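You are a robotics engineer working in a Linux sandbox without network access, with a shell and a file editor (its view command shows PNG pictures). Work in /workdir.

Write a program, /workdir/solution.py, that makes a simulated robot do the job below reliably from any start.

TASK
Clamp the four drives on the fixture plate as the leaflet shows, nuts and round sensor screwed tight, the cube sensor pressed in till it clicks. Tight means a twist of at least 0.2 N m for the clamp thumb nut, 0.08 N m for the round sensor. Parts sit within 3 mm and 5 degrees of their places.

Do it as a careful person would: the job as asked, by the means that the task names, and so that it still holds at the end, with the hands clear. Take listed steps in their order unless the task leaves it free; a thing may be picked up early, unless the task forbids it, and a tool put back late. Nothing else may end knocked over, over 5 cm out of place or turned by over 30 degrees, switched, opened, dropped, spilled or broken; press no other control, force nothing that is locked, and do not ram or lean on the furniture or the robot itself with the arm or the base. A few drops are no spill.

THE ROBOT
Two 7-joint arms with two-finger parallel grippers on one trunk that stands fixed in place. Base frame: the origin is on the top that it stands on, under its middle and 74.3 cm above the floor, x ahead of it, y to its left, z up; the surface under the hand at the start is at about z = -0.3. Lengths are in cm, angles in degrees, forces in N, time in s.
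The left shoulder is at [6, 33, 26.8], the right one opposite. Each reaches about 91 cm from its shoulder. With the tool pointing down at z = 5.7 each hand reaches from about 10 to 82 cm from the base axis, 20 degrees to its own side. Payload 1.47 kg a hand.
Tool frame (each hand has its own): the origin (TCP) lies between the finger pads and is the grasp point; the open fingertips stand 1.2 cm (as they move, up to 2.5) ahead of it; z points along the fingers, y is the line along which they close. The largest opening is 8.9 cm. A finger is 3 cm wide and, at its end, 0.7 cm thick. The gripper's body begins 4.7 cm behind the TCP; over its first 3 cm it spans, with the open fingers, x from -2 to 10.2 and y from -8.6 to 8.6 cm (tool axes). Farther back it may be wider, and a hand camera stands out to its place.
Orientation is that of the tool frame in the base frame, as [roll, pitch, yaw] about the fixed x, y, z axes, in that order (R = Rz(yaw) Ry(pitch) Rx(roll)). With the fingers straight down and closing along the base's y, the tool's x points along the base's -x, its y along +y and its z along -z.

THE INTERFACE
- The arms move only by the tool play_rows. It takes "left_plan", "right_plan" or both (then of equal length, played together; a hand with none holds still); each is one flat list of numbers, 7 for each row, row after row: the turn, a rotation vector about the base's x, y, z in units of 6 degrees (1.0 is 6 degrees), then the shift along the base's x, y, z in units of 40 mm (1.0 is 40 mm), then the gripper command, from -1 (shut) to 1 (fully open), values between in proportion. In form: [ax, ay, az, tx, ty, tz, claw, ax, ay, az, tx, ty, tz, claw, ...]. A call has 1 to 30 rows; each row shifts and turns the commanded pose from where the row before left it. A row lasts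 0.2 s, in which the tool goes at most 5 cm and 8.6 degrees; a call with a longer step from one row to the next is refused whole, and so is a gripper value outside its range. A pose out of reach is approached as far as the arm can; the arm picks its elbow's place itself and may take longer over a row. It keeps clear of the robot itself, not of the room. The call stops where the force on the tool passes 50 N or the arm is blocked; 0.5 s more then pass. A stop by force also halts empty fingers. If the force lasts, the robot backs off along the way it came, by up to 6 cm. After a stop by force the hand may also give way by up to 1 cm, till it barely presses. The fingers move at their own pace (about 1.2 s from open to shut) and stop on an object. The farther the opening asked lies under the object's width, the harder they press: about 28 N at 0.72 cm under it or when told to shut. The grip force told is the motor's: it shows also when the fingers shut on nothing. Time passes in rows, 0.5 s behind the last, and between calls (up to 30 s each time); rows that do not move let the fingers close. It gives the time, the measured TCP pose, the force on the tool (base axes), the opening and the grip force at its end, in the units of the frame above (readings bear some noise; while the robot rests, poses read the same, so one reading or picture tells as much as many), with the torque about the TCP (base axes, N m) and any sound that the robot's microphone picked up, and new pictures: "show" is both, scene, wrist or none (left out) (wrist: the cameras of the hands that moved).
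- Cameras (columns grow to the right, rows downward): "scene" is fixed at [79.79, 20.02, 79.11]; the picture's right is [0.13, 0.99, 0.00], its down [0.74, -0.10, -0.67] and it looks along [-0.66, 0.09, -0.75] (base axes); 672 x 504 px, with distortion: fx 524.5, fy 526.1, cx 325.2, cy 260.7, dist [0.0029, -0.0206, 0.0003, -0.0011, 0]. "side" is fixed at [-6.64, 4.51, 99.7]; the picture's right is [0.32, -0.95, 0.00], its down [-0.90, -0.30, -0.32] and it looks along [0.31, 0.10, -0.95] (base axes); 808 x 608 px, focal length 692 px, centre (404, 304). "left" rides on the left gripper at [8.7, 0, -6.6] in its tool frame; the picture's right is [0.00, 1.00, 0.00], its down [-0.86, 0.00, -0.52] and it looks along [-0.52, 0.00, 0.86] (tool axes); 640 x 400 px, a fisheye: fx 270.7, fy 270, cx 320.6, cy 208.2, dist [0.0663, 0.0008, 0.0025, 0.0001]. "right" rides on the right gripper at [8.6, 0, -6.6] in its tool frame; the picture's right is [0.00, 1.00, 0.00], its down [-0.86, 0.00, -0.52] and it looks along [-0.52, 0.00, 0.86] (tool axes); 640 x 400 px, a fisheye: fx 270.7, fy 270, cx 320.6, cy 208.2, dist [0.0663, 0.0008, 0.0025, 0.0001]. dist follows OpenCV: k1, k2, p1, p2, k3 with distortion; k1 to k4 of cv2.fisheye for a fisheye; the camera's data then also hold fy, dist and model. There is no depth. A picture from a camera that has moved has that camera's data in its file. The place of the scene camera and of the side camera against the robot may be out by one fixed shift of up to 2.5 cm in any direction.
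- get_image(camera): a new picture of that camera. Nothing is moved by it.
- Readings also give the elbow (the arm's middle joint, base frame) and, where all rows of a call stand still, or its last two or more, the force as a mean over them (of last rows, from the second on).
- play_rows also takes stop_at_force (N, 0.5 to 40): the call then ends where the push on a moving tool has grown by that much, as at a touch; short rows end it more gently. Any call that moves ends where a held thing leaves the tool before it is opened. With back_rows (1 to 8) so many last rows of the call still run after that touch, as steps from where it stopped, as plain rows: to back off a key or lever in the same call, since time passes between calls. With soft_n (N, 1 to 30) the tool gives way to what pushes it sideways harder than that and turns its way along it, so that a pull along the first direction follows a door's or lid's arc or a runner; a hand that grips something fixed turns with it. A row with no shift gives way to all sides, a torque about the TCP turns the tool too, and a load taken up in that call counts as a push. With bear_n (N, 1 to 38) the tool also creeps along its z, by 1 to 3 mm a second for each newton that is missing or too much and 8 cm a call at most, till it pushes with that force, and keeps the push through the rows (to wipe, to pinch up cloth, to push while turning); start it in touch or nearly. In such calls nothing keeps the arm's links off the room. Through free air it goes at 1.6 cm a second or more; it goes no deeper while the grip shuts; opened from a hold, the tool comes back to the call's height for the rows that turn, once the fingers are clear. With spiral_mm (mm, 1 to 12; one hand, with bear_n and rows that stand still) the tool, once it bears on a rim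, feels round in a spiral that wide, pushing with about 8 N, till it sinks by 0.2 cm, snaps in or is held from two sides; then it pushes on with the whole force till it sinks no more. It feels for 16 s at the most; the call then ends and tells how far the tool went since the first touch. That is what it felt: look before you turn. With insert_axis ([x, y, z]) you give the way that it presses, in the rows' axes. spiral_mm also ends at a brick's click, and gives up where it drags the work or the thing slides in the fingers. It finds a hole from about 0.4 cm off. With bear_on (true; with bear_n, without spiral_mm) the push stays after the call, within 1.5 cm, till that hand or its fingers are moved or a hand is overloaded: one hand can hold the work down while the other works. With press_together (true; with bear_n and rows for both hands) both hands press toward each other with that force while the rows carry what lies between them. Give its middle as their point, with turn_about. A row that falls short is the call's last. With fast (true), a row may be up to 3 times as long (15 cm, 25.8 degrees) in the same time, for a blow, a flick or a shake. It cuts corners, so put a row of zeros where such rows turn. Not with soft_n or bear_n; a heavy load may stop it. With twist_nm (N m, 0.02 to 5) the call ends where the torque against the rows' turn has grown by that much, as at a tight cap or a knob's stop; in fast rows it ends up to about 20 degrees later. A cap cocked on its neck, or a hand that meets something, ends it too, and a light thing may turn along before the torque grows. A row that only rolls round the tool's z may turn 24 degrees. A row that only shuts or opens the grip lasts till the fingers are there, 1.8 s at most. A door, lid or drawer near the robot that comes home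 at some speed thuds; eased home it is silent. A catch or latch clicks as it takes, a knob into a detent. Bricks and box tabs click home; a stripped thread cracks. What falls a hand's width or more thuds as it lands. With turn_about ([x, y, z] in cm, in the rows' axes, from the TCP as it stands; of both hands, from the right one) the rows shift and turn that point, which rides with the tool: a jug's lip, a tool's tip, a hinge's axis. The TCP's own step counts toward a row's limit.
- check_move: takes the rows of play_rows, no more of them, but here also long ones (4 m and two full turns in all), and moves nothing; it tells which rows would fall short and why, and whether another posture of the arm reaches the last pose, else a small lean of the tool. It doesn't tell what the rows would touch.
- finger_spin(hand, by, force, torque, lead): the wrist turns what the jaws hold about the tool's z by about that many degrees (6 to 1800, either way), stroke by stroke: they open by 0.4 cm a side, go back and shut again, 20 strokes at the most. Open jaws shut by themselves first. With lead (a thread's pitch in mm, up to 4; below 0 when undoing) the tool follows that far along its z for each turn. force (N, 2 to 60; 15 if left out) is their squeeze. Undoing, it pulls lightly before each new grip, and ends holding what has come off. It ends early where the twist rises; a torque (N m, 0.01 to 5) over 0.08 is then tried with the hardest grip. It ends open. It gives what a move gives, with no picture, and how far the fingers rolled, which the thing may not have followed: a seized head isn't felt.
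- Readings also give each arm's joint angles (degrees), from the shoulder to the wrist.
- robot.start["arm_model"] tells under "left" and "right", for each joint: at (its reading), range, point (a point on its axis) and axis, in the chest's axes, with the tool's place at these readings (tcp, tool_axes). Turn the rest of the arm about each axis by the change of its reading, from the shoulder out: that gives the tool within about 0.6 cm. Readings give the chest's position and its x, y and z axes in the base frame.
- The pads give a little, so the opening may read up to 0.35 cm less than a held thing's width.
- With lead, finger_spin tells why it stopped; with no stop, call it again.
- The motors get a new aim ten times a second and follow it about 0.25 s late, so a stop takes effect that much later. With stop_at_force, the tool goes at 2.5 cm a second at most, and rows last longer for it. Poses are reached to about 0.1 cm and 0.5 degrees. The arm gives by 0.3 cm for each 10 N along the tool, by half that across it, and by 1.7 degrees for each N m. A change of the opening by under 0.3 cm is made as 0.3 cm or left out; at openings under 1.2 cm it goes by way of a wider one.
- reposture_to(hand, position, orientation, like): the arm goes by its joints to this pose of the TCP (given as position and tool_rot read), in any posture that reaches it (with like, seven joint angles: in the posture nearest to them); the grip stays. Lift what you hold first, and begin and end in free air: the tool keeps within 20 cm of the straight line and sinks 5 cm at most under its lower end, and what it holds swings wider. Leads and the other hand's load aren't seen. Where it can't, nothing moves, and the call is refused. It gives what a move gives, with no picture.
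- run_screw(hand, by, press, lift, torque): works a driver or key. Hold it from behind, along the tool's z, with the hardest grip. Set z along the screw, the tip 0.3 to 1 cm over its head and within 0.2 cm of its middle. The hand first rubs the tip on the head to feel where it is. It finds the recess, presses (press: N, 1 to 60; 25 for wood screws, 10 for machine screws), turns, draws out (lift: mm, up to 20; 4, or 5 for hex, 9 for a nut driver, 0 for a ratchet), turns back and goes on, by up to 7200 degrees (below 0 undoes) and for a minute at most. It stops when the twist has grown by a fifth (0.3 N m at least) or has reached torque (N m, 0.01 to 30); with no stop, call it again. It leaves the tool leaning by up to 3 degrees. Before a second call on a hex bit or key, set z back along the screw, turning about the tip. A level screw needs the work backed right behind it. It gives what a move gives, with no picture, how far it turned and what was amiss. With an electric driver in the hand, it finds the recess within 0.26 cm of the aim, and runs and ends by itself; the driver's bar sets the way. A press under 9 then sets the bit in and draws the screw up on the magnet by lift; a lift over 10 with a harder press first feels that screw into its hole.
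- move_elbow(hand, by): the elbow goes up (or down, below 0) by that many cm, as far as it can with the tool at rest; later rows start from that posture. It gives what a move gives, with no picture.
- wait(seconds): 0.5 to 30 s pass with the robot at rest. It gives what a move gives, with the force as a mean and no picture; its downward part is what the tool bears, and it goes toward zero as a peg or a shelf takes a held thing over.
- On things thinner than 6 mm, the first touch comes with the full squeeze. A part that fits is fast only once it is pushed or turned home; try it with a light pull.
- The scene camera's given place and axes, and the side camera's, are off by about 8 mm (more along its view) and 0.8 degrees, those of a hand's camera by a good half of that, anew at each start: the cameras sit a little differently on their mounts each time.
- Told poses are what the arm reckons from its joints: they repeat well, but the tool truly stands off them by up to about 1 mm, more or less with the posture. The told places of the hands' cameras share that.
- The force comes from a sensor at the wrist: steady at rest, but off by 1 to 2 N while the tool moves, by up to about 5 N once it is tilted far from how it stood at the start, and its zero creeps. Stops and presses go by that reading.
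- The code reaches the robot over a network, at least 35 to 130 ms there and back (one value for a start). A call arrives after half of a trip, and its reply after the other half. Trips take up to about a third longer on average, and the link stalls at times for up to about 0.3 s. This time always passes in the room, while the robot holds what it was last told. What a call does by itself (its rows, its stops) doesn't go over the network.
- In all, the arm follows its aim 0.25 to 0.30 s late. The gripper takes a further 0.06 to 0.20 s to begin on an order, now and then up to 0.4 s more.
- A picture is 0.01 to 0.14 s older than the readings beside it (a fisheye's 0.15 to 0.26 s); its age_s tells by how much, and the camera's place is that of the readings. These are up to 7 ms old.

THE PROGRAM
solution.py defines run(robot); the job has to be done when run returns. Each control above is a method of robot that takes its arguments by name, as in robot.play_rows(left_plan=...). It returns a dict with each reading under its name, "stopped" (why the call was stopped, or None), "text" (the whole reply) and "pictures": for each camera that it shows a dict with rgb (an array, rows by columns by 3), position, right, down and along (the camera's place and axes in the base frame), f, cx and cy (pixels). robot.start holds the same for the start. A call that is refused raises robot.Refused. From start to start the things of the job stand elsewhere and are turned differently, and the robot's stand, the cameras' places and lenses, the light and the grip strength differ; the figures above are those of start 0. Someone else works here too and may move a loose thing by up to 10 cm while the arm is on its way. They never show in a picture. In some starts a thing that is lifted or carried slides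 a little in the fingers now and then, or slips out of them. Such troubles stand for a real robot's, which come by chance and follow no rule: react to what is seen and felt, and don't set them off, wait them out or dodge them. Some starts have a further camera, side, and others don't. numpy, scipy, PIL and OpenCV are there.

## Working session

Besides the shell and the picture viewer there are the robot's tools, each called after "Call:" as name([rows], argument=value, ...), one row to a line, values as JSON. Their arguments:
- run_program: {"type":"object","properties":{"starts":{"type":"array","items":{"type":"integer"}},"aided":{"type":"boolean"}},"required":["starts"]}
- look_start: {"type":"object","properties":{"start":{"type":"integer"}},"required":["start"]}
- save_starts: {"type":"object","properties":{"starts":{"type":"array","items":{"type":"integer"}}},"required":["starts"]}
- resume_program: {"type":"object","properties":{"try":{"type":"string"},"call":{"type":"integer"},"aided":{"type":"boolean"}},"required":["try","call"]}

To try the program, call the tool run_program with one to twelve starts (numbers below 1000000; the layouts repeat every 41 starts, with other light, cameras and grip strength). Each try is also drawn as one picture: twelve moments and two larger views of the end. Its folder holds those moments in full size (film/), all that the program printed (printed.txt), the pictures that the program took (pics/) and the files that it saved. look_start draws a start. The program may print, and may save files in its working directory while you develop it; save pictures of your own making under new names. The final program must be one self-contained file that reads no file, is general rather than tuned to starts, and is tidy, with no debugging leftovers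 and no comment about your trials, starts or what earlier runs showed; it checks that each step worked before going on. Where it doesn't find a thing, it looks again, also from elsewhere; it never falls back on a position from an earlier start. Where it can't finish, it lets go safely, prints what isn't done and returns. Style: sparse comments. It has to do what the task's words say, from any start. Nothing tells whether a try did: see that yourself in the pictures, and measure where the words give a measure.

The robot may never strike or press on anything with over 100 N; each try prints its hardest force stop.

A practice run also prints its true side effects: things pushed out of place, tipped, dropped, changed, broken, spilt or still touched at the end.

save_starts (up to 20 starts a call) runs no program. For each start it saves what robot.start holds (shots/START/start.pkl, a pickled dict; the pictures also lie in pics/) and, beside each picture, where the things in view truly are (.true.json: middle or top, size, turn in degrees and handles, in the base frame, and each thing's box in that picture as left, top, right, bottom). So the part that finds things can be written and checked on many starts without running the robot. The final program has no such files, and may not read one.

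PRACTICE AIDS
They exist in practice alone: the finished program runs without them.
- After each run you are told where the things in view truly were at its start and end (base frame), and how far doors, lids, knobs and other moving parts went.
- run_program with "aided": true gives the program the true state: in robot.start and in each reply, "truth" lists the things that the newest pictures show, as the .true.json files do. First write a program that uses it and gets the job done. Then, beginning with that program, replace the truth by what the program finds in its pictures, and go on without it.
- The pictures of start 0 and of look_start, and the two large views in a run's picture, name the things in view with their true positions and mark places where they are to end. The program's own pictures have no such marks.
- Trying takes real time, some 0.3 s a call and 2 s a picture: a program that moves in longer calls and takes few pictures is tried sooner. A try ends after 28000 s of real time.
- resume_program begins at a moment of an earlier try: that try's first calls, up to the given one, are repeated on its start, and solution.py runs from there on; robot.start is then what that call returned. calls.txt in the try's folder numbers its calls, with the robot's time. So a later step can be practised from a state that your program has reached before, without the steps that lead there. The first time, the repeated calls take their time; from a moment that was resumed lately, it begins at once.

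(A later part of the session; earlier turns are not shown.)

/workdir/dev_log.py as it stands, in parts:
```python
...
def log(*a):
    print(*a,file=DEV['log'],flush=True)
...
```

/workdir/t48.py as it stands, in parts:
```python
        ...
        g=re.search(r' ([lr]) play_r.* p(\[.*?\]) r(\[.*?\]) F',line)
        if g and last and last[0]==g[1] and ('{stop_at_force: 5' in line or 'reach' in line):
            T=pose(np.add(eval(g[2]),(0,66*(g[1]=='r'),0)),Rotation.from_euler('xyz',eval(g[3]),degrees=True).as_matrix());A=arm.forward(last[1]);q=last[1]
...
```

```bash
cd /workdir && awk '/^STEP cube/{f=1} f' runs/038_start97/log.txt | sed 's/{stop_at_force: /{/; s/ T\[[^]]*\]//; s/: the force on the tool.*//' | grep -v "play_r1 {8}\|play_r3 {10}\|repost" | cut -c1-170 | sed -n '18,85p'; echo; grep -n -B14 -A8 "passed\|50 N\|backed" runs/038_start109/log.txt | sed 's/{stop_at_force: /{/; s/ T\[[^]]*\]//' | cut -c1-330
```

```text
   #493 1196.7 l play_r2 {10} p[35.15,-6.09,3.29] r[179.9,-23.1,0.2] F[0.3,0.1,0.4] w2.21/28.0  
   #495 1199.0 l play_r10 {4} p[35.2,-6.0,2.69] r[179.9,-23.1,0.1] F[0.1,0.3,1.1] w2.21/27.3  stopped in row 4 (left hand)
   #496 1200.1 l play_r2 {10} p[35.2,-5.98,3.26] r[179.9,-23.0,0.2] F[0.1,0.4,0.3] w2.21/27.3  
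TROUBLE the cube sensor does not go into its seat
   #497 1202.5 l play_r8  p[35.22,-6.01,14.89] r[179.9,-23.0,0.2] F[0.3,0.6,0.2] w2.21/28.5  
  load v87 close e0.40 n65 wide e0.48 SLID by [-0.12  0.    0.21] 0.1 off[0.23 0.1  0.57] yaw35.7 tilt89.9/88
   #503 1214.2 l play_r26 {5.0} p[7.16,-9.02,2.7] r[-179.7,-23.0,7.0] F[0.3,0.9,1.6] w2.21/27.8  stopped in row 26 (left hand)
TROUBLE something is in the way of the cube sensor
   #504 1215.3 l play_r7 {5.0} p[7.15,-9.02,2.7] r[-179.8,-23.0,7.0] F[0.2,0.9,1.0] w2.21/28.0  stopped in row 2 (left hand)
   #505 1216.3 l play_r1  p[7.15,-9.02,2.7] r[-179.8,-23.0,7.0] F[0.3,0.4,0.5] w2.88/0.1  
   #506 1218.8 l play_r9 {8} p[7.2,-9.0,6.64] r[-179.8,-23.0,7.0] F[0.3,0.5,0.5] w2.88/0.2  
   #509 1221.9 l play_r6  p[7.2,-8.97,16.27] r[-179.8,-23.0,7.0] F[0.0,0.3,0.9] w2.88/0.0  
  fit v88 cube sensor 1 0.1 e0.56 p0.87 s0.49 n42 moved [-0.55  0.02 -0.33] off[0.25 0.11 1.24] yaw-1.5 tilt89.9/90
LOCATE cube sensor
   #513 1228.5 l play_r1  p[8.56,-1.59,19.39] r[-179.8,-6.0,90.1] F[0.3,0.4,0.8] w8.88/0.0  
  fit v92 cube sensor 4 0.25 e0.55 p0.77 s0.43 n91 moved [-0.3  -0.09 -1.19] off[-0.05  0.02  0.05] yaw63.7 tilt90.8/90
  fit v92 cube sensor 4 0.25 e0.55 p0.78 s0.43 n91 moved [-0.9  -0.1   0.06] off[-0.06  0.02  0.04] yaw35.4 tilt90.8/90
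  fit v92 cube sensor 4 0.25 e0.19 p0.05 s0.01 n44 moved [-0.56 -0.35 -0.2 ] off[ 8.6  21.89 10.39] yaw-56.3 tilt2.1/90
  fit v92 cube sensor 4 0.25 e0.13 p0.05 s0.01 n37 moved [ 0.   -0.01 -0.14] off[ 9.17 22.24 10.85] yaw-73.1 tilt2.5/90
  fit v92 board 4 0.25 e0.74 p0.95 s0.71 n502 moved [-0.01 -0.01 -0.02] off[-0.02 -0.04 -0.03] yaw0.3 tilt0.0/0
LOCATED cube sensor [ 8.24 -8.78  0.63] off[-0.06  0.02  0.03] yaw46.3 tilt90.8/90
PLAN cube sensor sweep 0 ('left', 'cost 4.2', 'open 2.02', 'bench', array([37.2 , -7.1 ,  0.58])) 2s
   #525 1244.8 l play_r1  p[1.37,-8.68,19.44] r[179.9,-6.0,-179.8] F[0.1,0.4,0.3] w2.04/0.1  
  fit v93 cube sensor 1 0.25 e0.54 p0.67 s0.36 n26 moved [0.04 0.04 0.03] off[-0.02  0.06  0.06] yaw37.1 tilt90.9/90
   #530 1253.6 l play_r21 {5.0} p[8.34,-9.71,6.34] r[-179.9,-0.2,-85.8] F[0.3,0.7,0.5] w2.04/0.0  
  fit v94 cube sensor 1 0.25 e0.42 p0.72 s0.30 n40 moved [-0.02  0.03  0.  ] off[-0.04  0.09 -0.02] yaw83.8 tilt90.0/90
  fit v94 cube sensor 2 0.08 e0.47 p0.69 s0.32 n65 moved [0.01 0.   0.  ] off[-0.03  0.1  -0.02] yaw51.2 tilt90.0/90
   #533 1257.4 l play_r9 {5.0} p[8.31,-9.72,2.43] r[-179.9,-0.1,-86.8] F[0.2,1.0,0.7] w2.04/0.0  
   #534 1258.9 l play_r1  p[8.38,-9.8,2.42] r[-179.9,-0.1,-86.8] F[0.5,0.7,0.8] w1.6/27.9  
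   #535 1260.7 l play_r6 {38} p[8.32,-9.78,4.9] r[-179.9,-0.1,-86.8] F[0.4,0.6,0.3] w1.6/27.5  
   #536 1263.0 l play_r8  p[8.35,-9.73,16.46] r[-179.9,-0.1,-86.8] F[0.3,0.3,0.4] w1.6/27.8  
  load v95 close e0.53 n47 wide e0.53  by [-0.12 -0.01 -0.  ] 0.1 off[-0.01  0.21 -0.02] yaw-8.2 tilt90.0/90
   #541 1273.8 l play_r27 {5.0} p[37.19,-7.02,3.2] r[-179.8,-0.2,-89.8] F[0.5,0.1,0.5] w1.6/28.4  
  load v96 close e0.59 n34 wide e0.59  by [ 0.03 -0.03 -0.  ] 0.1 off[0.01 0.08 0.05] yaw-36.1 tilt90.1/90
  offer [37.16 -7.12  2.42]
   #545 1277.7 l play_r5 {4} p[37.2,-7.08,2.45] r[-179.9,-0.2,-89.8] F[0.1,0.5,0.8] w1.6/28.0  stopped in row 5 (left hand)
  offered [0.04 0.04 0.03]
   #546 1279.3 l play_r1  p[37.14,-6.98,2.41] r[-179.9,-0.2,-89.8] F[0.3,0.3,0.6] w1.99/0.1  
   #547 1282.0 l play_r9 {8} p[37.15,-7.02,6.38] r[-179.8,-0.2,-89.8] F[0.3,0.6,0.0] w1.99/0.0  
   #550 1285.4 l play_r7  p[37.16,-7.02,16.22] r[-179.8,-0.2,-89.8] F[0.1,0.4,0.6] w1.99/0.1  
  fit v97 cube sensor 1 0.1 e0.62 p0.67 s0.41 n40 moved [-0.04 -0.12  0.34] off[ 0.06 -0.12  0.32] yaw-88.3 tilt86.2/90
PLAN cube sensor sweep 0 ('right', 'cost 0.0', 'open 2.77', 'bench', array([40.8 , -2.4 , -0.21])) 9s
   #551 1295.7 r play_r1  p[14.43,-80.85,41.35] r[173.1,-1.3,180.0] F[0.3,-0.8,-0.8] w2.69/0.1  
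  fit v98 cube sensor 1 0.25 e0.73 p0.88 s0.64 n35 moved [-0.05  0.17  0.  ] off[ 0.01  0.05 -0.02] yaw-79.9 tilt90.0/90
   #561 1316.3 r play_r21 {5.0} p[37.21,-4.29,6.83] r[179.9,34.2,90.0] F[0.4,-0.9,-0.9] w2.69/0.0  
  fit v99 cube sensor 1 0.25 e0.65 p0.79 s0.51 n49 moved [ 0.   -0.07  0.  ] off[ 0.01 -0.02 -0.02] yaw80.1 tilt90.0/90
  fit v99 cube sensor 2 0.08 e0.67 p0.83 s0.56 n84 moved [-0.    0.03  0.  ] off[ 0.01  0.02 -0.02] yaw82.9 tilt90.0/90
   #564 1320.0 r play_r9 {5.0} p[37.2,-4.21,2.84] r[179.9,34.2,90.0] F[-0.1,-0.8,-0.7] w2.69/0.0  
   #565 1321.5 r play_r1  p[37.2,-4.2,2.86] r[179.9,34.2,90.0] F[0.3,-0.7,-0.2] w1.6/28.0  
   #566 1323.4 r play_r6 {38} p[37.19,-4.25,5.37] r[179.9,34.2,90.0] F[0.1,-0.8,-1.2] w1.6/27.8  
   #567 1326.4 r play_r8  p[37.18,-4.15,16.85] r[179.9,34.1,90.0] F[0.1,-0.5,-1.1] w1.6/27.7  
  load v100 close e0.76 n45 wide e0.76  by [-0.01  0.04 -0.  ] 0.1 off[0.01 0.01 0.09] yaw-90.0 tilt0.2/0
   #573 1337.9 r play_r27 {5.0} p[41.9,-4.34,3.42] r[-179.6,-55.9,119.7] F[-0.1,-0.6,-0.6] w1.6/27.7  
  load v101 close e0.70 n51 wide e0.70  by [ 0.01 -0.04 -0.  ] 0.2 off[-0.03 -0.    0.08] yaw-90.0 tilt0.3/0
  offer [41.93 -4.37  2.65]
   #577 1341.7 r play_r5 {4} p[41.98,-4.31,2.7] r[-179.6,-56.0,119.7] F[0.0,-1.1,0.2] w1.6/28.1  stopped in row 5 (right hand)
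  offered [0.05 0.06 0.05]
   #578 1343.0 r play_r1  p[41.97,-4.31,2.69] r[-179.6,-56.0,119.7] F[-0.1,-0.6,-0.6] w2.8/0.1  
   #579 1345.5 r play_r9 {8} p[41.99,-4.34,6.65] r[-179.6,-55.9,119.7] F[0.1,-0.7,-0.6] w2.8/0.0  
   #582 1348.6 r play_r6  p[41.96,-4.35,16.3] r[-179.7,-55.9,119.7] F[0.2,-0.6,-0.4] w2.8/0.1  
  fit v102 cube sensor 1 0.1 e0.72 p0.93 s0.67 n34 moved [-0.01  0.09  0.14] off[-0.01 -0.01  0.13] yaw-89.4 tilt5.8/0
PLAN cube sensor sweep 0 ('right', 'cost 0.0', 'open 2.80', 'seat', array([17.46, 13.45, 10.09])) 0s
   #583 1349.8 r play_r1  p[41.95,-4.34,16.26] r[-179.6,-56.0,119.7] F[-0.2,-0.6,-0.7] w2.8/0.0  
  fit v103 cube sensor 1 0.25 e0.63 p0.84 s0.53 n29 moved [0.03 0.04 0.  ] off[ 0.02  0.03 -0.01] yaw-89.7 tilt0.0/0
   #588 1361.6 r play_r21 {5.0} p[40.76,-2.28,6.88] r[-180.0,0.1,-59.8] F[0.1,-0.8,-0.5] w2.8/0.1  
  fit v104 cube sensor 1 0.25 e0.60 p0.88 s0.53 n47 moved [-0.02  0.02  0.  ] off[-0.    0.04 -0.01] yaw89.9 tilt0.0/0
  fit v104 cube sensor 2 0.08 e0.61 p0.86 s0.52 n76 moved [ 0.   -0.01  0.  ] off[ 0.    0.04 -0.01] yaw90.0 tilt0.0/0
   #591 1365.5 r play_r9 {5.0} p[40.74,-2.3,2.94] r[-179.9,0.1,-59.7] F[0.2,-0.8,-0.5] w2.8/0.2  

494-   #483 877.7 l play_r8  p[32.32,13.12,16.42] r[179.9,0.0,-67.9] F[-0.5,0.2,0.2] w2.48/27.5  
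495-   #484 880.3 l repost  p[33.62,-1.94,27.43] r[162.5,-53.0,-45.1] F[-0.1,0.5,-0.2] w2.48/27.8 q[77,-30,-17,154,77,-1,-74] d2 
496-   REFUSED reposture_to reposture_to was refused (it found no way there; nothing moved) [ 106.  -37.  -22.  158.  164.  -58. -126.] [10.9 20.3 16.4]
497-   REFUSED reposture_to reposture_to was refused (it found no way there; nothing moved) [  92.  -34.  -20.  156.  121.  -29. -100.] [28.6  7.2 20.6]
498-   #485 881.7 l repost  p[32.82,1.87,24.84] r[164.7,-49.9,-37.1] F[-0.4,0.1,-0.3] w2.48/27.8 q[85,-32,-19,156,97,-16,-85] d2 
499-   #486 883.1 l repost  p[28.71,7.22,20.54] r[171.0,-39.1,-34.6] F[-0.2,0.4,0.2] w2.48/27.8 q[92,-34,-20,156,120,-30,-100] d0 
500-   #487 884.8 l repost  p[10.92,20.38,16.44] r[-179.9,-0.1,-42.4] F[-0.6,0.3,0.4] w2.48/27.8 q[106,-38,-22,158,164,-58,-125] d1 
501-  fit v80 fixture plate 1 0.2 e0.59 p0.87 s0.51 n820 moved [0.05 0.02 0.02] off[ 0.04  0.06 -0.  ] yaw0.4 tilt0.0/0
502-  load v80 close e0.64 n53 wide e0.64  by [-0.01 -0.01 -0.01] 0.4 off[-0.08  0.07 -0.02] yaw22.6 tilt0.2/0
503-   #491 887.8 l play_r4 {5.0} p[10.98,20.4,14.43] r[-180.0,-0.2,-42.4] F[-0.9,0.2,0.5] w2.48/27.4  
504-  load v81 close e0.67 n53 wide e0.67  by [-0.01  0.   -0.  ] 0.2 off[-0.14  0.12 -0.02] yaw22.6 tilt0.4/0
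505-  fit v81 fixture plate 2 0.12 e0.58 p0.87 s0.50 n1614 moved [ 0.   -0.01  0.04] off[0.04 0.05 0.02] yaw0.5 tilt0.1/0
506-  offer [10.92 20.3  12.66]
507-   #494 890.2 l play_r1 {8} p[10.94,20.35,14.42] r[-179.9,-0.7,-42.4] F[-0.7,0.2,0.7] w2.48/27.7  
508:   #495 891.6 l play_r8 {4} p[10.73,20.44,13.46] r[179.8,-0.2,-42.4] F[-2.3,2.5,-1.4] w2.51/27.4  stops so far: 1, the hardest at 50 N | stopped in row 5 (left hand): the force on the tool passed its limit at 50 N (the readings are from after the stop); the commanded pose is now the measured one
509:   #496 892.5 l play_r1  p[10.73,20.43,13.46] r[179.8,-0.2,-42.4] F[-1.5,3.9,1.9] w2.51/28.3  stops so far: 1, the hardest at 50 N
510:   #497 893.6 l play_r3 {4} p[10.73,20.43,13.46] r[179.8,-0.2,-42.4] F[-4.2,2.8,1.1] w2.51/27.7  stops so far: 1, the hardest at 50 N | stopped in row 3 (left hand): the force on the tool changed by as much as was asked; the commanded pose now lies on the row's line, as far along as the tool got
511-  offered [-0.19  0.13  0.8 ]
512:   #498 961.2 l finger {by: 1080,torque: 0.3,lead: 1.1} p[10.78,20.44,13.31] r[179.7,-0.5,-162.6] F[-0.8,0.3,1.2] w3.83/0.1 q[174,-87,-51,171,130,-92,-176] d0 stops so far: 1, the hardest at 50 N | fingers rolled: 760.0 | strokes: 8
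513:   #499 1028.9 l finger {by: 1080,torque: 0.3,lead: 1.1} p[10.78,20.41,13.03] r[179.5,0.4,-144.2] F[-1.0,0.4,1.4] w3.83/0.0 q[158,-66,-49,168,135,-74,-175] d0 stops so far: 1, the hardest at 50 N | fingers rolled: 701.0 | strokes: 7
514:   #500 1096.2 l finger {by: 1080,torque: 0.3,lead: 1.1} p[10.8,20.48,12.72] r[179.8,0.3,-161.8] F[-1.2,0.2,1.5] w3.81/0.1 q[173,-85,-52,172,128,-90,-175] d0 stops so far: 1, the hardest at 50 N | fingers rolled: 660.0 | strokes: 7
515:   #501 1120.1 l finger {by: 1080,torque: 0.3,lead: 1.1} p[10.8,20.46,12.62] r[-179.9,0.6,-63.4] F[-1.0,0.4,1.4] w3.83/0.0 q[144,-52,-44,166,142,-62,-110] d0 stops so far: 1, the hardest at 50 N | fingers rolled: 63.0 | strokes: 3 | stopped: the twist at the wrist rose to the torque asked for
516:   #502 1120.9 l play_r1  p[10.8,20.46,12.62] r[-179.9,0.6,-63.4] F[-1.1,0.5,1.5] w3.83/0.1  stops so far: 1, the hardest at 50 N
517:   #503 1123.2 l play_r8 {8} p[10.8,20.47,16.68] r[-179.9,0.6,-63.4] F[-1.4,0.2,1.4] w3.83/0.1  stops so far: 1, the hardest at 50 N
518:   #504 1124.2 l wait  p[10.8,20.46,16.66] r[-179.9,0.6,-63.4] F[-1.1,0.3,1.2] w3.83/0.1  stops so far: 1, the hardest at 50 N
519-  fit v82 fixture plate 1 0.15 e0.56 p0.80 s0.45 n759 moved [-0.05  0.2  -0.  ] off[ 0.09  0.05 -0.02] yaw0.0 tilt0.0/0
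520-  fit v82 first thumb nut 1 0.1 e0.63 p0.97 s0.61 n54 moved [-0.08  0.16  0.23] off[ 0.04 -0.03  0.23] yaw44.5 tilt1.6/0
521-DONE first thumb nut [0.1  0.23 0.  ]
522-STEP second thumb nut call 505 t 1124.2
523-PLAN second thumb nut sweep 30 ('left', 'cost 4.8', 'open 3.56', 'bench', array([ 16.8 , -12.  ,  -0.54])) 2s
524:   #506 1128.0 l play_r1  p[10.79,20.46,16.65] r[-179.9,0.6,-63.4] F[-1.2,0.2,1.4] w3.51/0.1  stops so far: 1, the hardest at 50 N
525:   #507 1130.4 l repost  p[12.98,-13.99,38.03] r[132.2,-52.7,-40.4] F[-0.5,0.5,1.0] w3.51/0.0 q[99,-32,-9,145,80,1,-57] d3 stops so far: 1, the hardest at 50 N
526:   #508 1132.5 l repost  p[9.88,-4.69,20.48] r[168.9,10.0,-74.5] F[-1.1,0.2,1.4] w3.51/0.0 q[60,-9,17,129,15,70,-4] d0 stops so far: 1, the hardest at 50 N
527:   #509 1133.8 l repost  p[7.86,-6.25,17.3] r[-179.9,19.9,-65.0] F[-1.1,0.4,1.7] w3.51/0.1 q[50,5,35,120,4,75,18] d2 stops so far: 1, the hardest at 50 N
528:   #511 1135.0 l wait  p[7.87,-6.22,17.29] r[-180.0,19.9,-65.1] F[-1.4,0.2,1.5] w3.51/0.0  stops so far: 1, the hardest at 50 N
529-  fit v83 second thumb nut 1 0.25 e0.68 p0.92 s0.62 n37 moved [0.03 0.17 0.  ] off[0.04 0.13 0.01] yaw71.3 tilt0.0/0
530:   #513 1139.9 l play_r21 {5.0} p[7.88,-6.02,7.23] r[180.0,20.0,-64.0] F[-1.7,0.4,1.5] w3.51/0.0  stops so far: 1, the hardest at 50 N
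531:   #514 1141.0 l wait  p[7.89,-6.02,7.24] r[180.0,19.9,-64.0] F[-1.5,0.5,1.4] w3.51/0.0  stops so far: 1, the hardest at 50 N
532-  fit v84 second thumb nut 1 0.25 e0.56 p0.89 s0.50 n60 moved [-0.05  0.01  0.  ] off[-0.01  0.14  0.01] yaw71.3 tilt0.0/0
533-  fit v84 second thumb nut 2 0.08 e0.61 p0.90 s0.55 n97 moved [ 0.02 -0.    0.  ] off[0.01 0.14 0.01] yaw72.6 tilt0.0/0
534:   #516 1143.6 l play_r9 {5.0} p[7.89,-6.05,3.23] r[180.0,20.1,-62.6] F[-1.3,0.2,1.4] w3.51/0.0  stops so far: 1, the hardest at 50 N
535:   #517 1145.0 l play_r1  p[7.89,-6.03,3.22] r[180.0,20.1,-62.6] F[-1.6,0.0,1.6] w2.51/28.0  stops so far: 1, the hardest at 50 N
536:   #518 1146.9 l play_r6 {38} p[7.92,-6.04,5.73] r[180.0,20.1,-62.5] F[-1.6,0.1,1.0] w2.51/26.9  stops so far: 1, the hardest at 50 N
537:   #519 1149.3 l play_r8  p[7.94,-6.03,17.31] r[180.0,20.2,-62.6] F[-1.5,0.3,0.8] w2.51/27.6  stops so far: 1, the hardest at 50 N
538:   #520 1150.6 l repost  p[17.15,-12.41,17.26] r[180.0,20.2,-60.0] F[-1.6,0.3,0.5] w2.51/27.7 q[52,20,25,101,-2,80,18] d0 stops so far: 1, the hardest at 50 N
539:   #522 1151.8 l wait  p[17.11,-12.47,17.25] r[180.0,20.2,-60.0] F[-1.4,0.4,0.8] w2.51/27.3  stops so far: 1, the hardest at 50 N
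540-  load v85 close e0.58 n55 wide e0.58  by [-0.05 -0.02 -0.  ] 0.3 off[-0.08  0.18 -0.05] yaw67.0 tilt0.4/0
541:   #524 1158.1 l play_r27 {5.0} p[17.12,-12.42,4.01] r[179.8,19.6,-60.1] F[-1.1,0.5,0.8] w2.51/28.0  stops so far: 1, the hardest at 50 N
542:   #525 1159.2 l wait  p[17.14,-12.44,4.01] r[179.8,19.6,-60.1] F[-1.3,0.1,0.9] w2.51/28.1  stops so far: 1, the hardest at 50 N
543-  load v86 close e0.57 n55 wide e0.57  by [-0.08 -0.   -0.  ] 0.2 off[-0.08  0.24  0.04] yaw67.0 tilt0.2/0
544-  offer [ 17.11 -12.58   3.18]
545:   #527 1160.2 l play_r1 {8} p[17.14,-12.44,4.02] r[179.8,19.6,-60.1] F[-1.3,0.2,0.8] w2.51/28.6  stops so far: 1, the hardest at 50 N
546:   #528 1161.9 l play_r5 {4} p[17.17,-12.51,3.21] r[179.8,19.6,-60.1] F[-1.4,0.3,1.8] w2.51/28.5  stops so far: 1, the hardest at 50 N | stopped in row 5 (left hand): the force on the tool changed by as much as was asked; the commanded pose now lies on the row's line, as far along as the tool got
547-  offered [0.06 0.07 0.03]
548:   #529 1163.1 l play_r1  p[17.17,-12.51,3.2] r[179.8,19.6,-60.1] F[-1.5,0.0,1.5] w3.56/0.0  stops so far: 1, the hardest at 50 N
549:   #530 1165.5 l play_r9 {8} p[17.16,-12.51,7.2] r[179.8,19.6,-60.1] F[-1.5,0.3,1.3] w3.56/0.1  stops so far: 1, the hardest at 50 N
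550:   #531 1166.6 l wait  p[17.15,-12.49,7.17] r[179.8,19.6,-60.1] F[-1.4,0.2,1.4] w3.56/0.1  stops so far: 1, the hardest at 50 N
551:   #533 1168.5 l play_r6  p[17.09,-12.51,15.96] r[179.7,19.6,-60.1] F[-1.8,0.5,1.4] w3.56/0.0  stops so far: 1, the hardest at 50 N
552-  fit v87 second thumb nut 1 0.1 e0.64 p0.89 s0.57 n60 moved [ 0.1  -0.07  0.07] off[0.   0.03 0.08] yaw68.4 tilt0.9/0
553-PLAN second thumb nut sweep 30 ('left', 'cost 0.0', 'open 3.86', 'seat', array([24.91, 17.33,  9.76])) 2s
554:   #534 1171.7 l play_r1  p[17.16,-12.45,15.89] r[179.8,19.6,-60.1] F[-1.8,0.3,1.8] w3.83/0.1  stops so far: 1, the hardest at 50 N
< truncated lines 131-142 >
...2 l repost  p[24.85,17.36,16.4] r[179.9,0.1,-163.1] F[-1.3,0.3,1.0] w2.48/28.6 q[106,-78,-54,159,-53,91,-74] d4 stops so far: 1, the hardest at 50 N
567:   #548 1193.4 l wait  p[24.9,17.38,16.39] r[179.9,0.1,-163.0] F[-1.3,0.4,1.0] w2.48/28.0  stops so far: 1, the hardest at 50 N
568-  fit v90 fixture plate 1 0.2 e0.53 p0.81 s0.43 n818 moved [ 0.01 -0.08  0.  ] off[ 0.1  -0.04 -0.02] yaw0.1 tilt0.0/0
569-  load v90 close e0.64 n55 wide e0.64  by [-0.02 -0.02 -0.01] 0.7 off[ 0.1  -0.   -0.04] yaw68.0 tilt0.8/0
570:   #550 1195.2 l play_r4 {5.0} p[24.86,17.28,14.38] r[-179.8,-0.3,-163.0] F[-1.3,0.2,1.3] w2.48/27.7  stops so far: 1, the hardest at 50 N
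571:   #551 1196.3 l wait  p[24.87,17.28,14.36] r[179.8,-0.7,-163.0] F[-1.6,0.4,1.2] w2.48/27.9  stops so far: 1, the hardest at 50 N
572-  load v91 close e0.68 n53 wide e0.68  by [-0.04  0.01 -0.01] 0.6 off[ 0.18  0.01 -0.07] yaw68.0 tilt0.6/1
573-  fit v91 fixture plate 2 0.12 e0.53 p0.81 s0.43 n1625 moved [0.02 0.01 0.01] off[ 0.12 -0.03 -0.01] yaw0.1 tilt0.0/0
574-  offer [24.84 17.24 12.64]
575:   #553 1197.6 l play_r1 {8} p[24.86,17.28,14.44] r[-179.9,-1.1,-163.0] F[-1.5,0.0,1.1] w2.48/28.0  stops so far: 1, the hardest at 50 N
576:   #554 1199.3 l play_r8 {4} p[24.9,17.28,13.38] r[180.0,-1.0,-163.0] F[-1.7,0.1,2.4] w2.48/28.1  stops so far: 1, the hardest at 50 N | stopped in row 5 (left hand): the force on the tool changed by as much as was asked; the commanded pose now lies on the row's line, as far along as the tool got
577:   #555 1200.1 l play_r1  p[24.9,17.28,13.38] r[180.0,-1.0,-163.0] F[-2.2,0.4,4.9] w2.48/28.3  stops so far: 1, the hardest at 50 N
578:   #556 1201.3 l play_r3 {4} p[24.9,17.28,13.38] r[180.0,-1.0,-163.0] F[-1.4,-0.5,1.8] w2.48/28.1  stops so far: 1, the hardest at 50 N | stopped in row 3 (left hand): the force on the tool changed by as much as was asked; the commanded pose now lies on the row's line, as far along as the tool got
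579-  offered [0.06 0.04 0.74]
580:   #557 1265.8 l finger {by: 1080,torque: 0.3,lead: 1.1} p[24.81,17.23,13.0] r[-179.0,-0.3,106.4] F[-1.7,0.3,1.7] w3.81/0.1 q[92,-61,-54,164,-47,72,-175] d0 stops so far: 1, the hardest at 50 N | fingers rolled: 990.0 | strokes: 7
581:   #558 1330.3 l finger {by: 1080,torque: 0.3,lead: 1.1} p[24.88,17.27,12.62] r[-179.2,-0.4,115.7] F[-1.2,0.1,1.3] w3.81/0.1 q[81,-51,-44,166,-37,62,-175] d0 stops so far: 1, the hardest at 50 N | fingers rolled: 890.0 | strokes: 6
582:   #559 1366.4 l finger {by: 1080,torque: 0.3,lead: 1.1} p[24.85,17.24,12.48] r[179.2,-0.6,-133.6] F[-1.2,0.2,1.7] w3.81/0.1 q[54,-40,-16,168,-12,52,-84] d0 stops so far: 1, the hardest at 50 N | fingers rolled: 298.0 | strokes: 4 | stopped: the twist at the wrist rose to the torque asked for
583:   #560 1367.2 l play_r1  p[24.85,17.24,12.48] r[179.2,-0.6,-133.6] F[-1.3,0.2,1.6] w3.81/0.0  stops so far: 1, the hardest at 50 N
584:   #561 1369.5 l play_r8 {8} p[24.84,17.24,16.53] r[179.2,-0.6,-133.7] F[-0.8,0.1,1.4] w3.83/0.0  stops so far: 1, the hardest at 50 N
585:   #562 1370.5 l wait  p[24.85,17.24,16.5] r[179.2,-0.6,-133.6] F[-1.2,-0.2,1.4] w3.83/0.1  stops so far: 1, the hardest at 50 N
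586-  fit v92 fixture plate 1 0.15 e0.56 p0.87 s0.49 n760 moved [0.01 0.02 0.  ] off[ 0.13 -0.01 -0.02] yaw0.1 tilt0.0/0
587-  fit v92 second thumb nut 1 0.1 e0.77 p0.98 s0.76 n55 moved [-0.09 -0.03  0.25] off[-0.06 -0.08  0.26] yaw84.4 tilt2.9/0
588-DONE second thumb nut [0.12 0.25 0.  ]
589-STEP cube sensor call 563 t 1370.5
590-PLAN cube sensor sweep 0 ('left', 'cost 0.0', 'open 2.77', 'bench', array([16.8 , -7.2 , -0.54])) 5s
591:   #564 1377.5 l play_r1  p[24.85,17.24,16.5] r[179.2,-0.6,-133.6] F[-1.0,0.0,1.2] w2.73/0.0  stops so far: 1, the hardest at 50 N
592:   #565 1381.0 l repost  p[16.09,-4.41,16.61] r[-179.9,34.2,18.1] F[-1.0,0.8,1.1] w2.73/0.1 q[51,-5,7,136,38,64,54] d1 stops so far: 1, the hardest at 50 N
593:   #567 1382.2 l wait  p[16.11,-4.39,16.62] r[180.0,34.2,18.0] F[-0.9,0.7,1.0] w2.73/0.1  stops so far: 1, the hardest at 50 N
594-  fit v93 cube sensor 1 0.25 e0.72 p0.88 s0.64 n34 moved [-0.11  0.04  0.  ] off[ 0.04  0.04 -0.06] yaw-32.6 tilt90.0/90
595:   #569 1387.2 l play_r21 {5.0} p[16.12,-4.42,6.47] r[-179.9,34.3,17.5] F[-1.1,0.6,1.4] w2.73/0.1  stops so far: 1, the hardest at 50 N
596:   #570 1388.2 l wait  p[16.14,-4.42,6.5] r[-179.9,34.2,17.6] F[-1.2,0.8,1.3] w2.73/0.1  stops so far: 1, the hardest at 50 N
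597-  fit v94 cube sensor 1 0.25 e0.72 p0.84 s0.60 n46 moved [-0.08 -0.03  0.  ] off[-0.04  0.01 -0.06] yaw1.8 tilt90.0/90
598-  fit v94 cube sensor 2 0.08 e0.70 p0.85 s0.59 n80 moved [0.04 0.01 0.  ] off[ 0.    0.02 -0.06] yaw13.3 tilt90.0/90
599:   #572 1390.8 l play_r9 {5.0} p[16.13,-4.43,2.57] r[-179.9,34.2,17.5] F[-0.8,0.4,1.1] w2.73/0.0  stops so far: 1, the hardest at 50 N
600:   #573 1392.3 l play_r1  p[16.12,-4.42,2.56] r[-179.9,34.2,17.6] F[-1.0,0.4,1.0] w1.59/27.8  stops so far: 1, the hardest at 50 N
601:   #574 1394.1 l play_r6 {38} p[16.1,-4.45,5.07] r[-179.9,34.2,17.6] F[-1.0,0.3,0.6] w1.59/27.9  stops so far: 1, the hardest at 50 N
602:   #575 1397.2 l play_r8  p[16.02,-4.52,16.51] r[-179.9,34.2,17.5] F[-1.1,0.7,0.5] w1.59/28.0  stops so far: 1, the hardest at 50 N
603:   #576 1400.1 l repost  p[16.8,-6.35,19.2] r[-177.5,-40.0,43.5] F[-1.3,-0.5,1.3] w1.59/27.8 q[70,14,22,110,-30,91,146] d3 stops so far: 1, the hardest at 50 N
604:   #577 1401.3 l repost  p[14.76,-8.37,16.48] r[179.7,-56.0,30.2] F[-1.2,0.1,0.8] w1.59/28.1 q[77,24,27,108,-46,98,150] d0 stops so far: 1, the hardest at 50 N
605:   #579 1402.5 l wait  p[14.76,-8.37,16.47] r[179.9,-55.8,30.1] F[-1.1,-0.1,1.5] w1.59/28.0  stops so far: 1, the hardest at 50 N
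606-  load v95 close e0.75 n43 wide e0.75  by [-0.13 -0.03 -0.01] 0.3 off[-0.01  0.08 -0.04] yaw0.0 tilt0.3/0
607:   #581 1408.7 l play_r27 {5.0} p[14.76,-8.39,3.22] r[179.9,-55.8,30.1] F[-1.3,0.0,1.5] w1.59/28.0  stops so far: 1, the hardest at 50 N
608:   #582 1409.8 l wait  p[14.78,-8.37,3.21] r[179.9,-55.8,30.1] F[-1.2,-0.2,1.4] w1.59/27.7  stops so far: 1, the hardest at 50 N
609-  load v96 close e0.65 n41 wide e0.65  by [-0.02 -0.03 -0.  ] 0.1 off[-0.01  0.   -0.11] yaw0.0 tilt0.4/0
610-  offer [14.88 -8.38  2.57]
611:   #584 1410.8 l play_r1 {8} p[14.78,-8.37,3.21] r[179.9,-55.8,30.1] F[-1.3,-0.1,1.2] w1.59/28.3  stops so far: 1, the hardest at 50 N
612:   #585 1412.4 l play_r5 {4} p[14.76,-8.39,2.53] r[179.9,-55.8,30.1] F[-1.2,-0.1,2.1] w1.59/27.9  stops so far: 1, the hardest at 50 N | stopped in row 5 (left hand): the force on the tool changed by as much as was asked; the commanded pose now lies on the row's line, as far along as the tool got
613-  offered [-0.12 -0.01 -0.04]
614:   #586 1413.7 l play_r1  p[14.77,-8.38,2.53] r[179.9,-55.8,30.1] F[-1.1,0.0,1.7] w2.81/0.0  stops so far: 1, the hardest at 50 N
615:   #587 1415.9 l play_r8 {8} p[14.77,-8.39,6.49] r[-180.0,-55.8,30.1] F[-1.6,-0.5,1.6] w2.81/0.1  stops so far: 1, the hardest at 50 N
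616:   #588 1417.0 l wait  p[14.76,-8.42,6.49] r[179.9,-55.8,30.1] F[-1.2,-0.2,1.7] w2.81/0.1  stops so far: 1, the hardest at 50 N
617:   #590 1418.9 l play_r6  p[14.78,-8.36,15.96] r[179.9,-55.8,30.1] F[-1.3,-0.1,1.6] w2.81/0.1  stops so far: 1, the hardest at 50 N
618-  fit v97 cube sensor 1 0.1 e0.68 p0.93 s0.63 n32 moved [-0.06 -0.03  0.06] off[0.04 0.07 0.02] yaw-0.3 tilt4.3/0
619-PLAN cube sensor sweep 0 ('left', 'cost 0.0', 'open 2.80', 'seat', array([17.93, 18.89,  9.76])) 0s
620:   #591 1420.0 l play_r1  p[14.77,-8.36,15.96] r[-180.0,-56.0,29.9] F[-0.8,-0.4,1.6] w2.81/0.0  stops so far: 1, the hardest at 50 N
621:   #592 1421.8 l repost  p[16.78,-7.28,16.6] r[180.0,-0.1,29.7] F[-1.7,0.1,0.9] w2.81/0.1 q[52,-6,23,134,3,52,103] d4 stops so far: 1, the hardest at 50 N
622:   #594 1422.9 l wait  p[16.74,-7.26,16.61] r[180.0,-0.2,29.6] F[-1.3,0.3,1.5] w2.81/0.1  stops so far: 1, the hardest at 50 N
623-  fit v98 cube sensor 1 0.25 e0.64 p0.79 s0.50 n28 moved [-0.06 -0.02  0.  ] off[-0.03  0.06 -0.04] yaw0.1 tilt0.0/0
624:   #596 1427.9 l play_r21 {5.0} p[16.73,-7.26,6.51] r[-180.0,-0.2,30.1] F[-1.2,0.1,1.8] w2.81/0.1  stops so far: 1, the hardest at 50 N
625:   #597 1429.0 l wait  p[16.73,-7.27,6.54] r[-180.0,-0.2,30.1] F[-1.6,0.3,1.8] w2.81/0.0  stops so far: 1, the hardest at 50 N
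626-  fit v99 cube sensor 1 0.25 e0.58 p0.85 s0.49 n45 moved [-0.06 -0.06  0.  ] off[-0.09  0.   -0.04] yaw0.1 tilt0.0/0
627-  fit v99 cube sensor 2 0.08 e0.58 p0.81 s0.47 n74 moved [0.02 0.02 0.  ] off[-0.07  0.02 -0.04] yaw0.0 tilt0.0/0
628:   #599 1431.6 l play_r9 {5.0} p[16.77,-7.25,2.55] r[-180.0,-0.2,30.1] F[-1.2,0.2,1.1] w2.81/0.1  stops so far: 1, the hardest at 50 N
629:   #600 1433.0 l play_r1  p[16.72,-7.25,2.54] r[-180.0,-0.2,30.1] F[-1.1,0.2,1.2] w1.59/27.9  stops so far: 1, the hardest at 50 N
630:   #601 1434.8 l play_r6 {38} p[16.69,-7.23,5.07] r[-179.9,-0.2,30.1] F[-1.5,0.5,1.2] w1.59/27.9  stops so far: 1, the hardest at 50 N
631:   #602 1437.1 l play_r8  p[16.73,-7.26,16.56] r[-180.0,-0.2,30.2] F[-1.0,0.3,1.3] w1.59/28.2  stops so far: 1, the hardest at 50 N
632:   #603 1439.7 l repost  p[17.98,18.84,16.48] r[180.0,-0.1,-12.9] F[-0.9,0.2,1.0] w1.59/28.6 q[108,-90,-45,167,-46,99,86] d6 stops so far: 1, the hardest at 50 N
633:   #605 1440.8 l wait  p[18.0,18.84,16.5] r[180.0,-0.1,-12.8] F[-1.1,0.1,1.1] w1.59/27.6  stops so far: 1, the hardest at 50 N
634-  fit v100 fixture plate 1 0.2 e0.56 p0.81 s0.45 n606 moved [-0.03  0.03 -0.  ] off[ 0.09  0.02 -0.02] yaw0.1 tilt0.0/0
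635-  load v100 close e0.62 n44 wide e0.62  by [-0.07 -0.03 -0.01] 0.2 off[-0.19  0.12 -0.09] yaw0.2 tilt0.1/0
636:   #607 1443.0 l play_r6 {5.0} p[18.06,18.81,14.04] r[180.0,-0.1,-12.8] F[-1.2,0.0,1.7] w1.59/28.2  stops so far: 1, the hardest at 50 N
637:   #608 1444.1 l wait  p[18.07,18.81,14.06] r[180.0,-0.1,-12.8] F[-1.1,0.2,1.7] w1.59/28.2  stops so far: 1, the hardest at 50 N
638-  load v101 close e0.65 n45 wide e0.65  by [-0.01  0.   -0.  ] 0.2 off[-0.24  0.09 -0.03] yaw0.2 tilt0.3/0
639-  fit v101 clamp bar 2 0.05 e0.75 p0.82 s0.62 n253 moved [-0.17  0.01  0.  ] off[-0.07  0.03 -0.04] yaw0.2 tilt0.0/0
640-  offer [17.94 18.85 12.84]
641:   #610 1445.2 l play_r1 {8} p[17.97,18.88,14.02] r[180.0,-0.1,-12.8] F[-1.0,0.3,1.6] w1.59/27.9  stops so far: 1, the hardest at 50 N
642:   #611 1446.7 l play_r6 {4} p[17.96,18.83,13.25] r[180.0,-0.1,-12.8] F[-1.4,0.2,2.2] w1.59/27.4  stops so far: 1, the hardest at 50 N | stopped in row 5 (left hand): the force on the tool changed by as much as was asked; the commanded pose now lies on the row's line, as far along as the tool got
643:   #612 1448.0 l play_r3 {10} p[17.91,18.86,13.83] r[-179.9,-0.1,-12.8] F[-1.0,0.5,1.4] w1.59/27.8  stops so far: 1, the hardest at 50 N
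644:   #613 1448.8 l play_r1 {8} p[17.86,18.92,13.79] r[180.0,-0.1,-12.8] F[-1.4,0.4,1.3] w1.59/28.0  stops so far: 1, the hardest at 50 N
645:   #614 1450.4 l play_r6 {4} p[17.82,18.88,13.06] r[-179.9,-0.1,-12.8] F[-1.0,0.2,1.4] w1.59/27.6  stops so far: 1, the hardest at 50 N | stopped in row 5 (left hand): the force on the tool changed by as much as was asked; the commanded pose now lies on the row's line, as far along as the tool got
646-  offered [-0.12  0.03  0.22]
647:   #615 1451.5 l wait  p[17.83,18.87,13.08] r[180.0,-0.1,-12.8] F[-1.2,0.4,1.3] w1.59/27.8  stops so far: 1, the hardest at 50 N
648:   #616 1452.5 l wait  p[17.83,18.87,13.08] r[180.0,-0.1,-12.8] F[-1.2,0.4,1.4] w1.59/27.9  stops so far: 1, the hardest at 50 N
649:   #617 1453.4 l play_r1  p[17.81,18.88,12.97] r[180.0,-0.1,-12.8] F[-1.1,0.4,1.2] w1.59/28.1  stops so far: 1, the hardest at 50 N
650:   #618 1454.5 l wait  p[17.81,18.87,12.98] r[180.0,-0.1,-12.8] F[-1.2,0.1,1.1] w1.59/28.3  stops so far: 1, the hardest at 50 N
651:   #619 1455.3 l play_r1  p[17.81,18.86,12.95] r[180.0,0.0,-12.8] F[-3.6,2.1,10.0] w1.59/27.8  stops so far: 1, the hardest at 50 N
652:   #620 1456.4 l wait  p[17.81,18.86,12.95] r[179.9,0.2,-12.7] F[-3.5,2.0,10.1] w1.59/28.4  stops so far: 1, the hardest at 50 N
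653:   #621 1457.2 l play_r1  p[17.81,18.86,12.95] r[179.8,0.1,-12.6] F[-2.8,1.2,12.0] w1.59/27.6  stops so far: 1, the hardest at 50 N
654:   #622 1458.3 l wait  p[17.81,18.86,12.95] r[179.8,0.0,-12.6] F[-2.4,0.9,11.7] w1.59/27.9  stops so far: 1, the hardest at 50 N
655:   #623 1459.1 l play_r1  p[17.81,18.86,12.95] r[179.8,0.1,-12.6] F[-3.3,1.6,14.7] w1.59/27.7  stops so far: 1, the hardest at 50 N
656:   #624 1460.2 l wait  p[17.81,18.86,12.95] r[179.8,0.1,-12.6] F[-3.3,1.4,14.7] w1.59/27.6  stops so far: 1, the hardest at 50 N
657:   #625 1461.0 l play_r1  p[17.81,18.86,12.94] r[179.8,0.1,-12.6] F[-3.8,2.0,17.7] w1.59/28.3  stops so far: 1, the hardest at 50 N
658:   #626 1462.1 l wait  p[17.81,18.86,12.94] r[179.8,0.1,-12.6] F[-4.0,2.0,17.5] w1.59/28.2  stops so far: 1, the hardest at 50 N
659:   #627 1463.0 l play_r1  p[17.81,18.87,12.94] r[179.6,0.0,-12.5] F[-3.8,1.5,21.8] w1.59/28.2  stops so far: 1, the hardest at 50 N
660:   #628 1464.0 l wait  p[17.81,18.87,12.94] r[179.6,0.0,-12.5] F[-3.5,1.7,22.3] w1.59/27.5  stops so far: 1, the hardest at 50 N
661:   #629 1464.9 l play_r1  p[17.8,18.88,12.94] r[179.5,-0.1,-12.4] F[-1.8,0.0,21.2] w1.59/28.3  stops so far: 1, the hardest at 50 N
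662:   #630 1466.0 l wait  p[17.8,18.88,12.94] r[179.5,-0.1,-12.4] F[-1.6,0.3,21.3] w1.59/27.8  stops so far: 1, the hardest at 50 N
663:   #631 1466.8 l play_r1  p[17.81,18.89,12.93] r[179.4,-0.1,-12.4] F[-3.4,0.8,26.5] w1.59/27.7  stops so far: 1, the hardest at 50 N
664:   #632 1467.9 l wait  p[17.81,18.89,12.93] r[179.4,-0.1,-12.4] F[-3.4,1.0,26.5] w1.59/28.0  stops so far: 1, the hardest at 50 N
665:   #633 1468.7 l play_r1  p[17.8,18.87,12.84] r[179.5,0.0,-12.4] F[-4.2,1.4,29.0] w1.59/27.9  heard: snap | stops so far: 1, the hardest at 50 N
666:   #634 1469.7 l play_r2  p[17.8,18.85,12.84] r[179.7,0.0,-12.5] F[-1.4,1.2,1.7] w1.59/27.7  stops so far: 1, the hardest at 50 N
667:   #635 1471.0 l play_r1  p[17.79,18.86,12.91] r[179.9,0.5,-12.6] F[-1.4,0.4,1.2] w2.81/0.1  stops so far: 1, the hardest at 50 N
668:   #636 1473.4 l play_r9 {8} p[17.73,18.87,16.84] r[179.9,0.5,-12.6] F[-1.4,0.5,1.1] w2.81/0.0  stops so far: 1, the hardest at 50 N
669:   #637 1474.5 l wait  p[17.73,18.87,16.83] r[179.9,0.5,-12.6] F[-1.5,0.2,1.0] w2.81/0.0  stops so far: 1, the hardest at 50 N
670-  fit v102 fixture plate 1 0.15 e0.56 p0.80 s0.45 n617 moved [-0.03 -0.01 -0.  ] off[ 0.06  0.01 -0.02] yaw0.1 tilt0.0/0
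671-  fit v102 cube sensor 1 0.1 e0.71 p0.88 s0.62 n39 moved [ 0.01 -0.01  0.22] off[-0.07  0.02  0.18] yaw-0.1 tilt1.2/0
672-DONE cube sensor [0.04 0.22 0.67]
673:   #639 1477.7 l repost  p[30.44,47.98,39.92] r[-175.4,-8.1,92.3] F[-1.5,-0.2,1.6] w2.81/0.1 q[10,-38,-20,119,-21,101,83] d3 stops so far: 1, the hardest at 50 N
674:   #640 1480.4 l repost  p[14.39,80.89,41.36] r[-173.1,0.6,165.1] F[-1.3,-0.1,1.6] w2.81/0.1 q[-77,12,-3,70,1,105,85] d3 stops so far: 1, the hardest at 50 N
675-END t 1480.4 real 2515 MB 453
```

```bash
cd /workdir && cat > t91.py <<'E'
import glob,re,numpy as np
out=[]
for f in sorted(glob.glob('runs/0[23]*/log.txt')):
    L=[l for l in open(f) if l.startswith(('   #','STEP'))];tag=''
    def F(l):
        m=re.search(r' F\[([^]]*)\]',l);return float(m[1].split(',')[2]) if m else np.nan
    for i,l in enumerate(L):
        if l.startswith('STEP'): tag=l[5:].split(' call')[0]
        if 'stop_at_force: 38}' in l and i>4:
            P=[x for x in L[i-6:i] if ' wait ' not in x]
            b,t,a=F(P[-1]),F(P[-3]),F(l)
            out.append((min(b,t)-a,b-a,t-a,f[5:-8],tag,l.split()[0],'stopped' in l))
A=np.array([o[:3] for o in out]);print(len(A),np.nanpercentile(A,[50,90,99,100],axis=0).round(1))
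for o in sorted(out,key=lambda o:-np.nan_to_num(o[0]))[:8]: print(np.round(o[:3],1),o[3:])
print([o[3:6] for o in out if o[6]])
E
python3 t91.py
```

```text
1561 [[0.6 0.7 0.6]
 [1.1 1.6 1.2]
 [1.9 3.4 2. ]
 [2.3 7.2 2.3]]
[2.3 2.6 2.3] ('025_start21', 'clamp bar', '#451', False)
[2.2 3.  2.2] ('031_start34', 'clamp bar', '#705', False)
[2.2 3.2 2.2] ('034_start80', 'clamp bar', '#1134', False)
[2.1 3.2 2.1] ('022_start6', 'clamp bar', '#664', False)
[2.1 2.6 2.1] ('033_start1', 'clamp bar', '#77', False)
[2.1 2.2 2.1] ('033_start1', 'clamp bar', '#135', False)
[2.1 2.1 2.1] ('033_start3', 'clamp bar', '#95', False)
[2.1 2.3 2.1] ('036_start83', 'clamp bar', '#595', False)
[('022_start0', 'red drive', '#270'), ('025_start22', 'first comb', '#178'), ('025_start23', 'clamp bar', '#484'), ('031_start43', 'second thumb nut', '#931'), ('034_start76', 'second comb', '#229'), ('035_start84', 'cube sensor', '#572'), ('035_start89', 'red drive', '#207'), ('038_start103', 'round sensor', '#54')]
```

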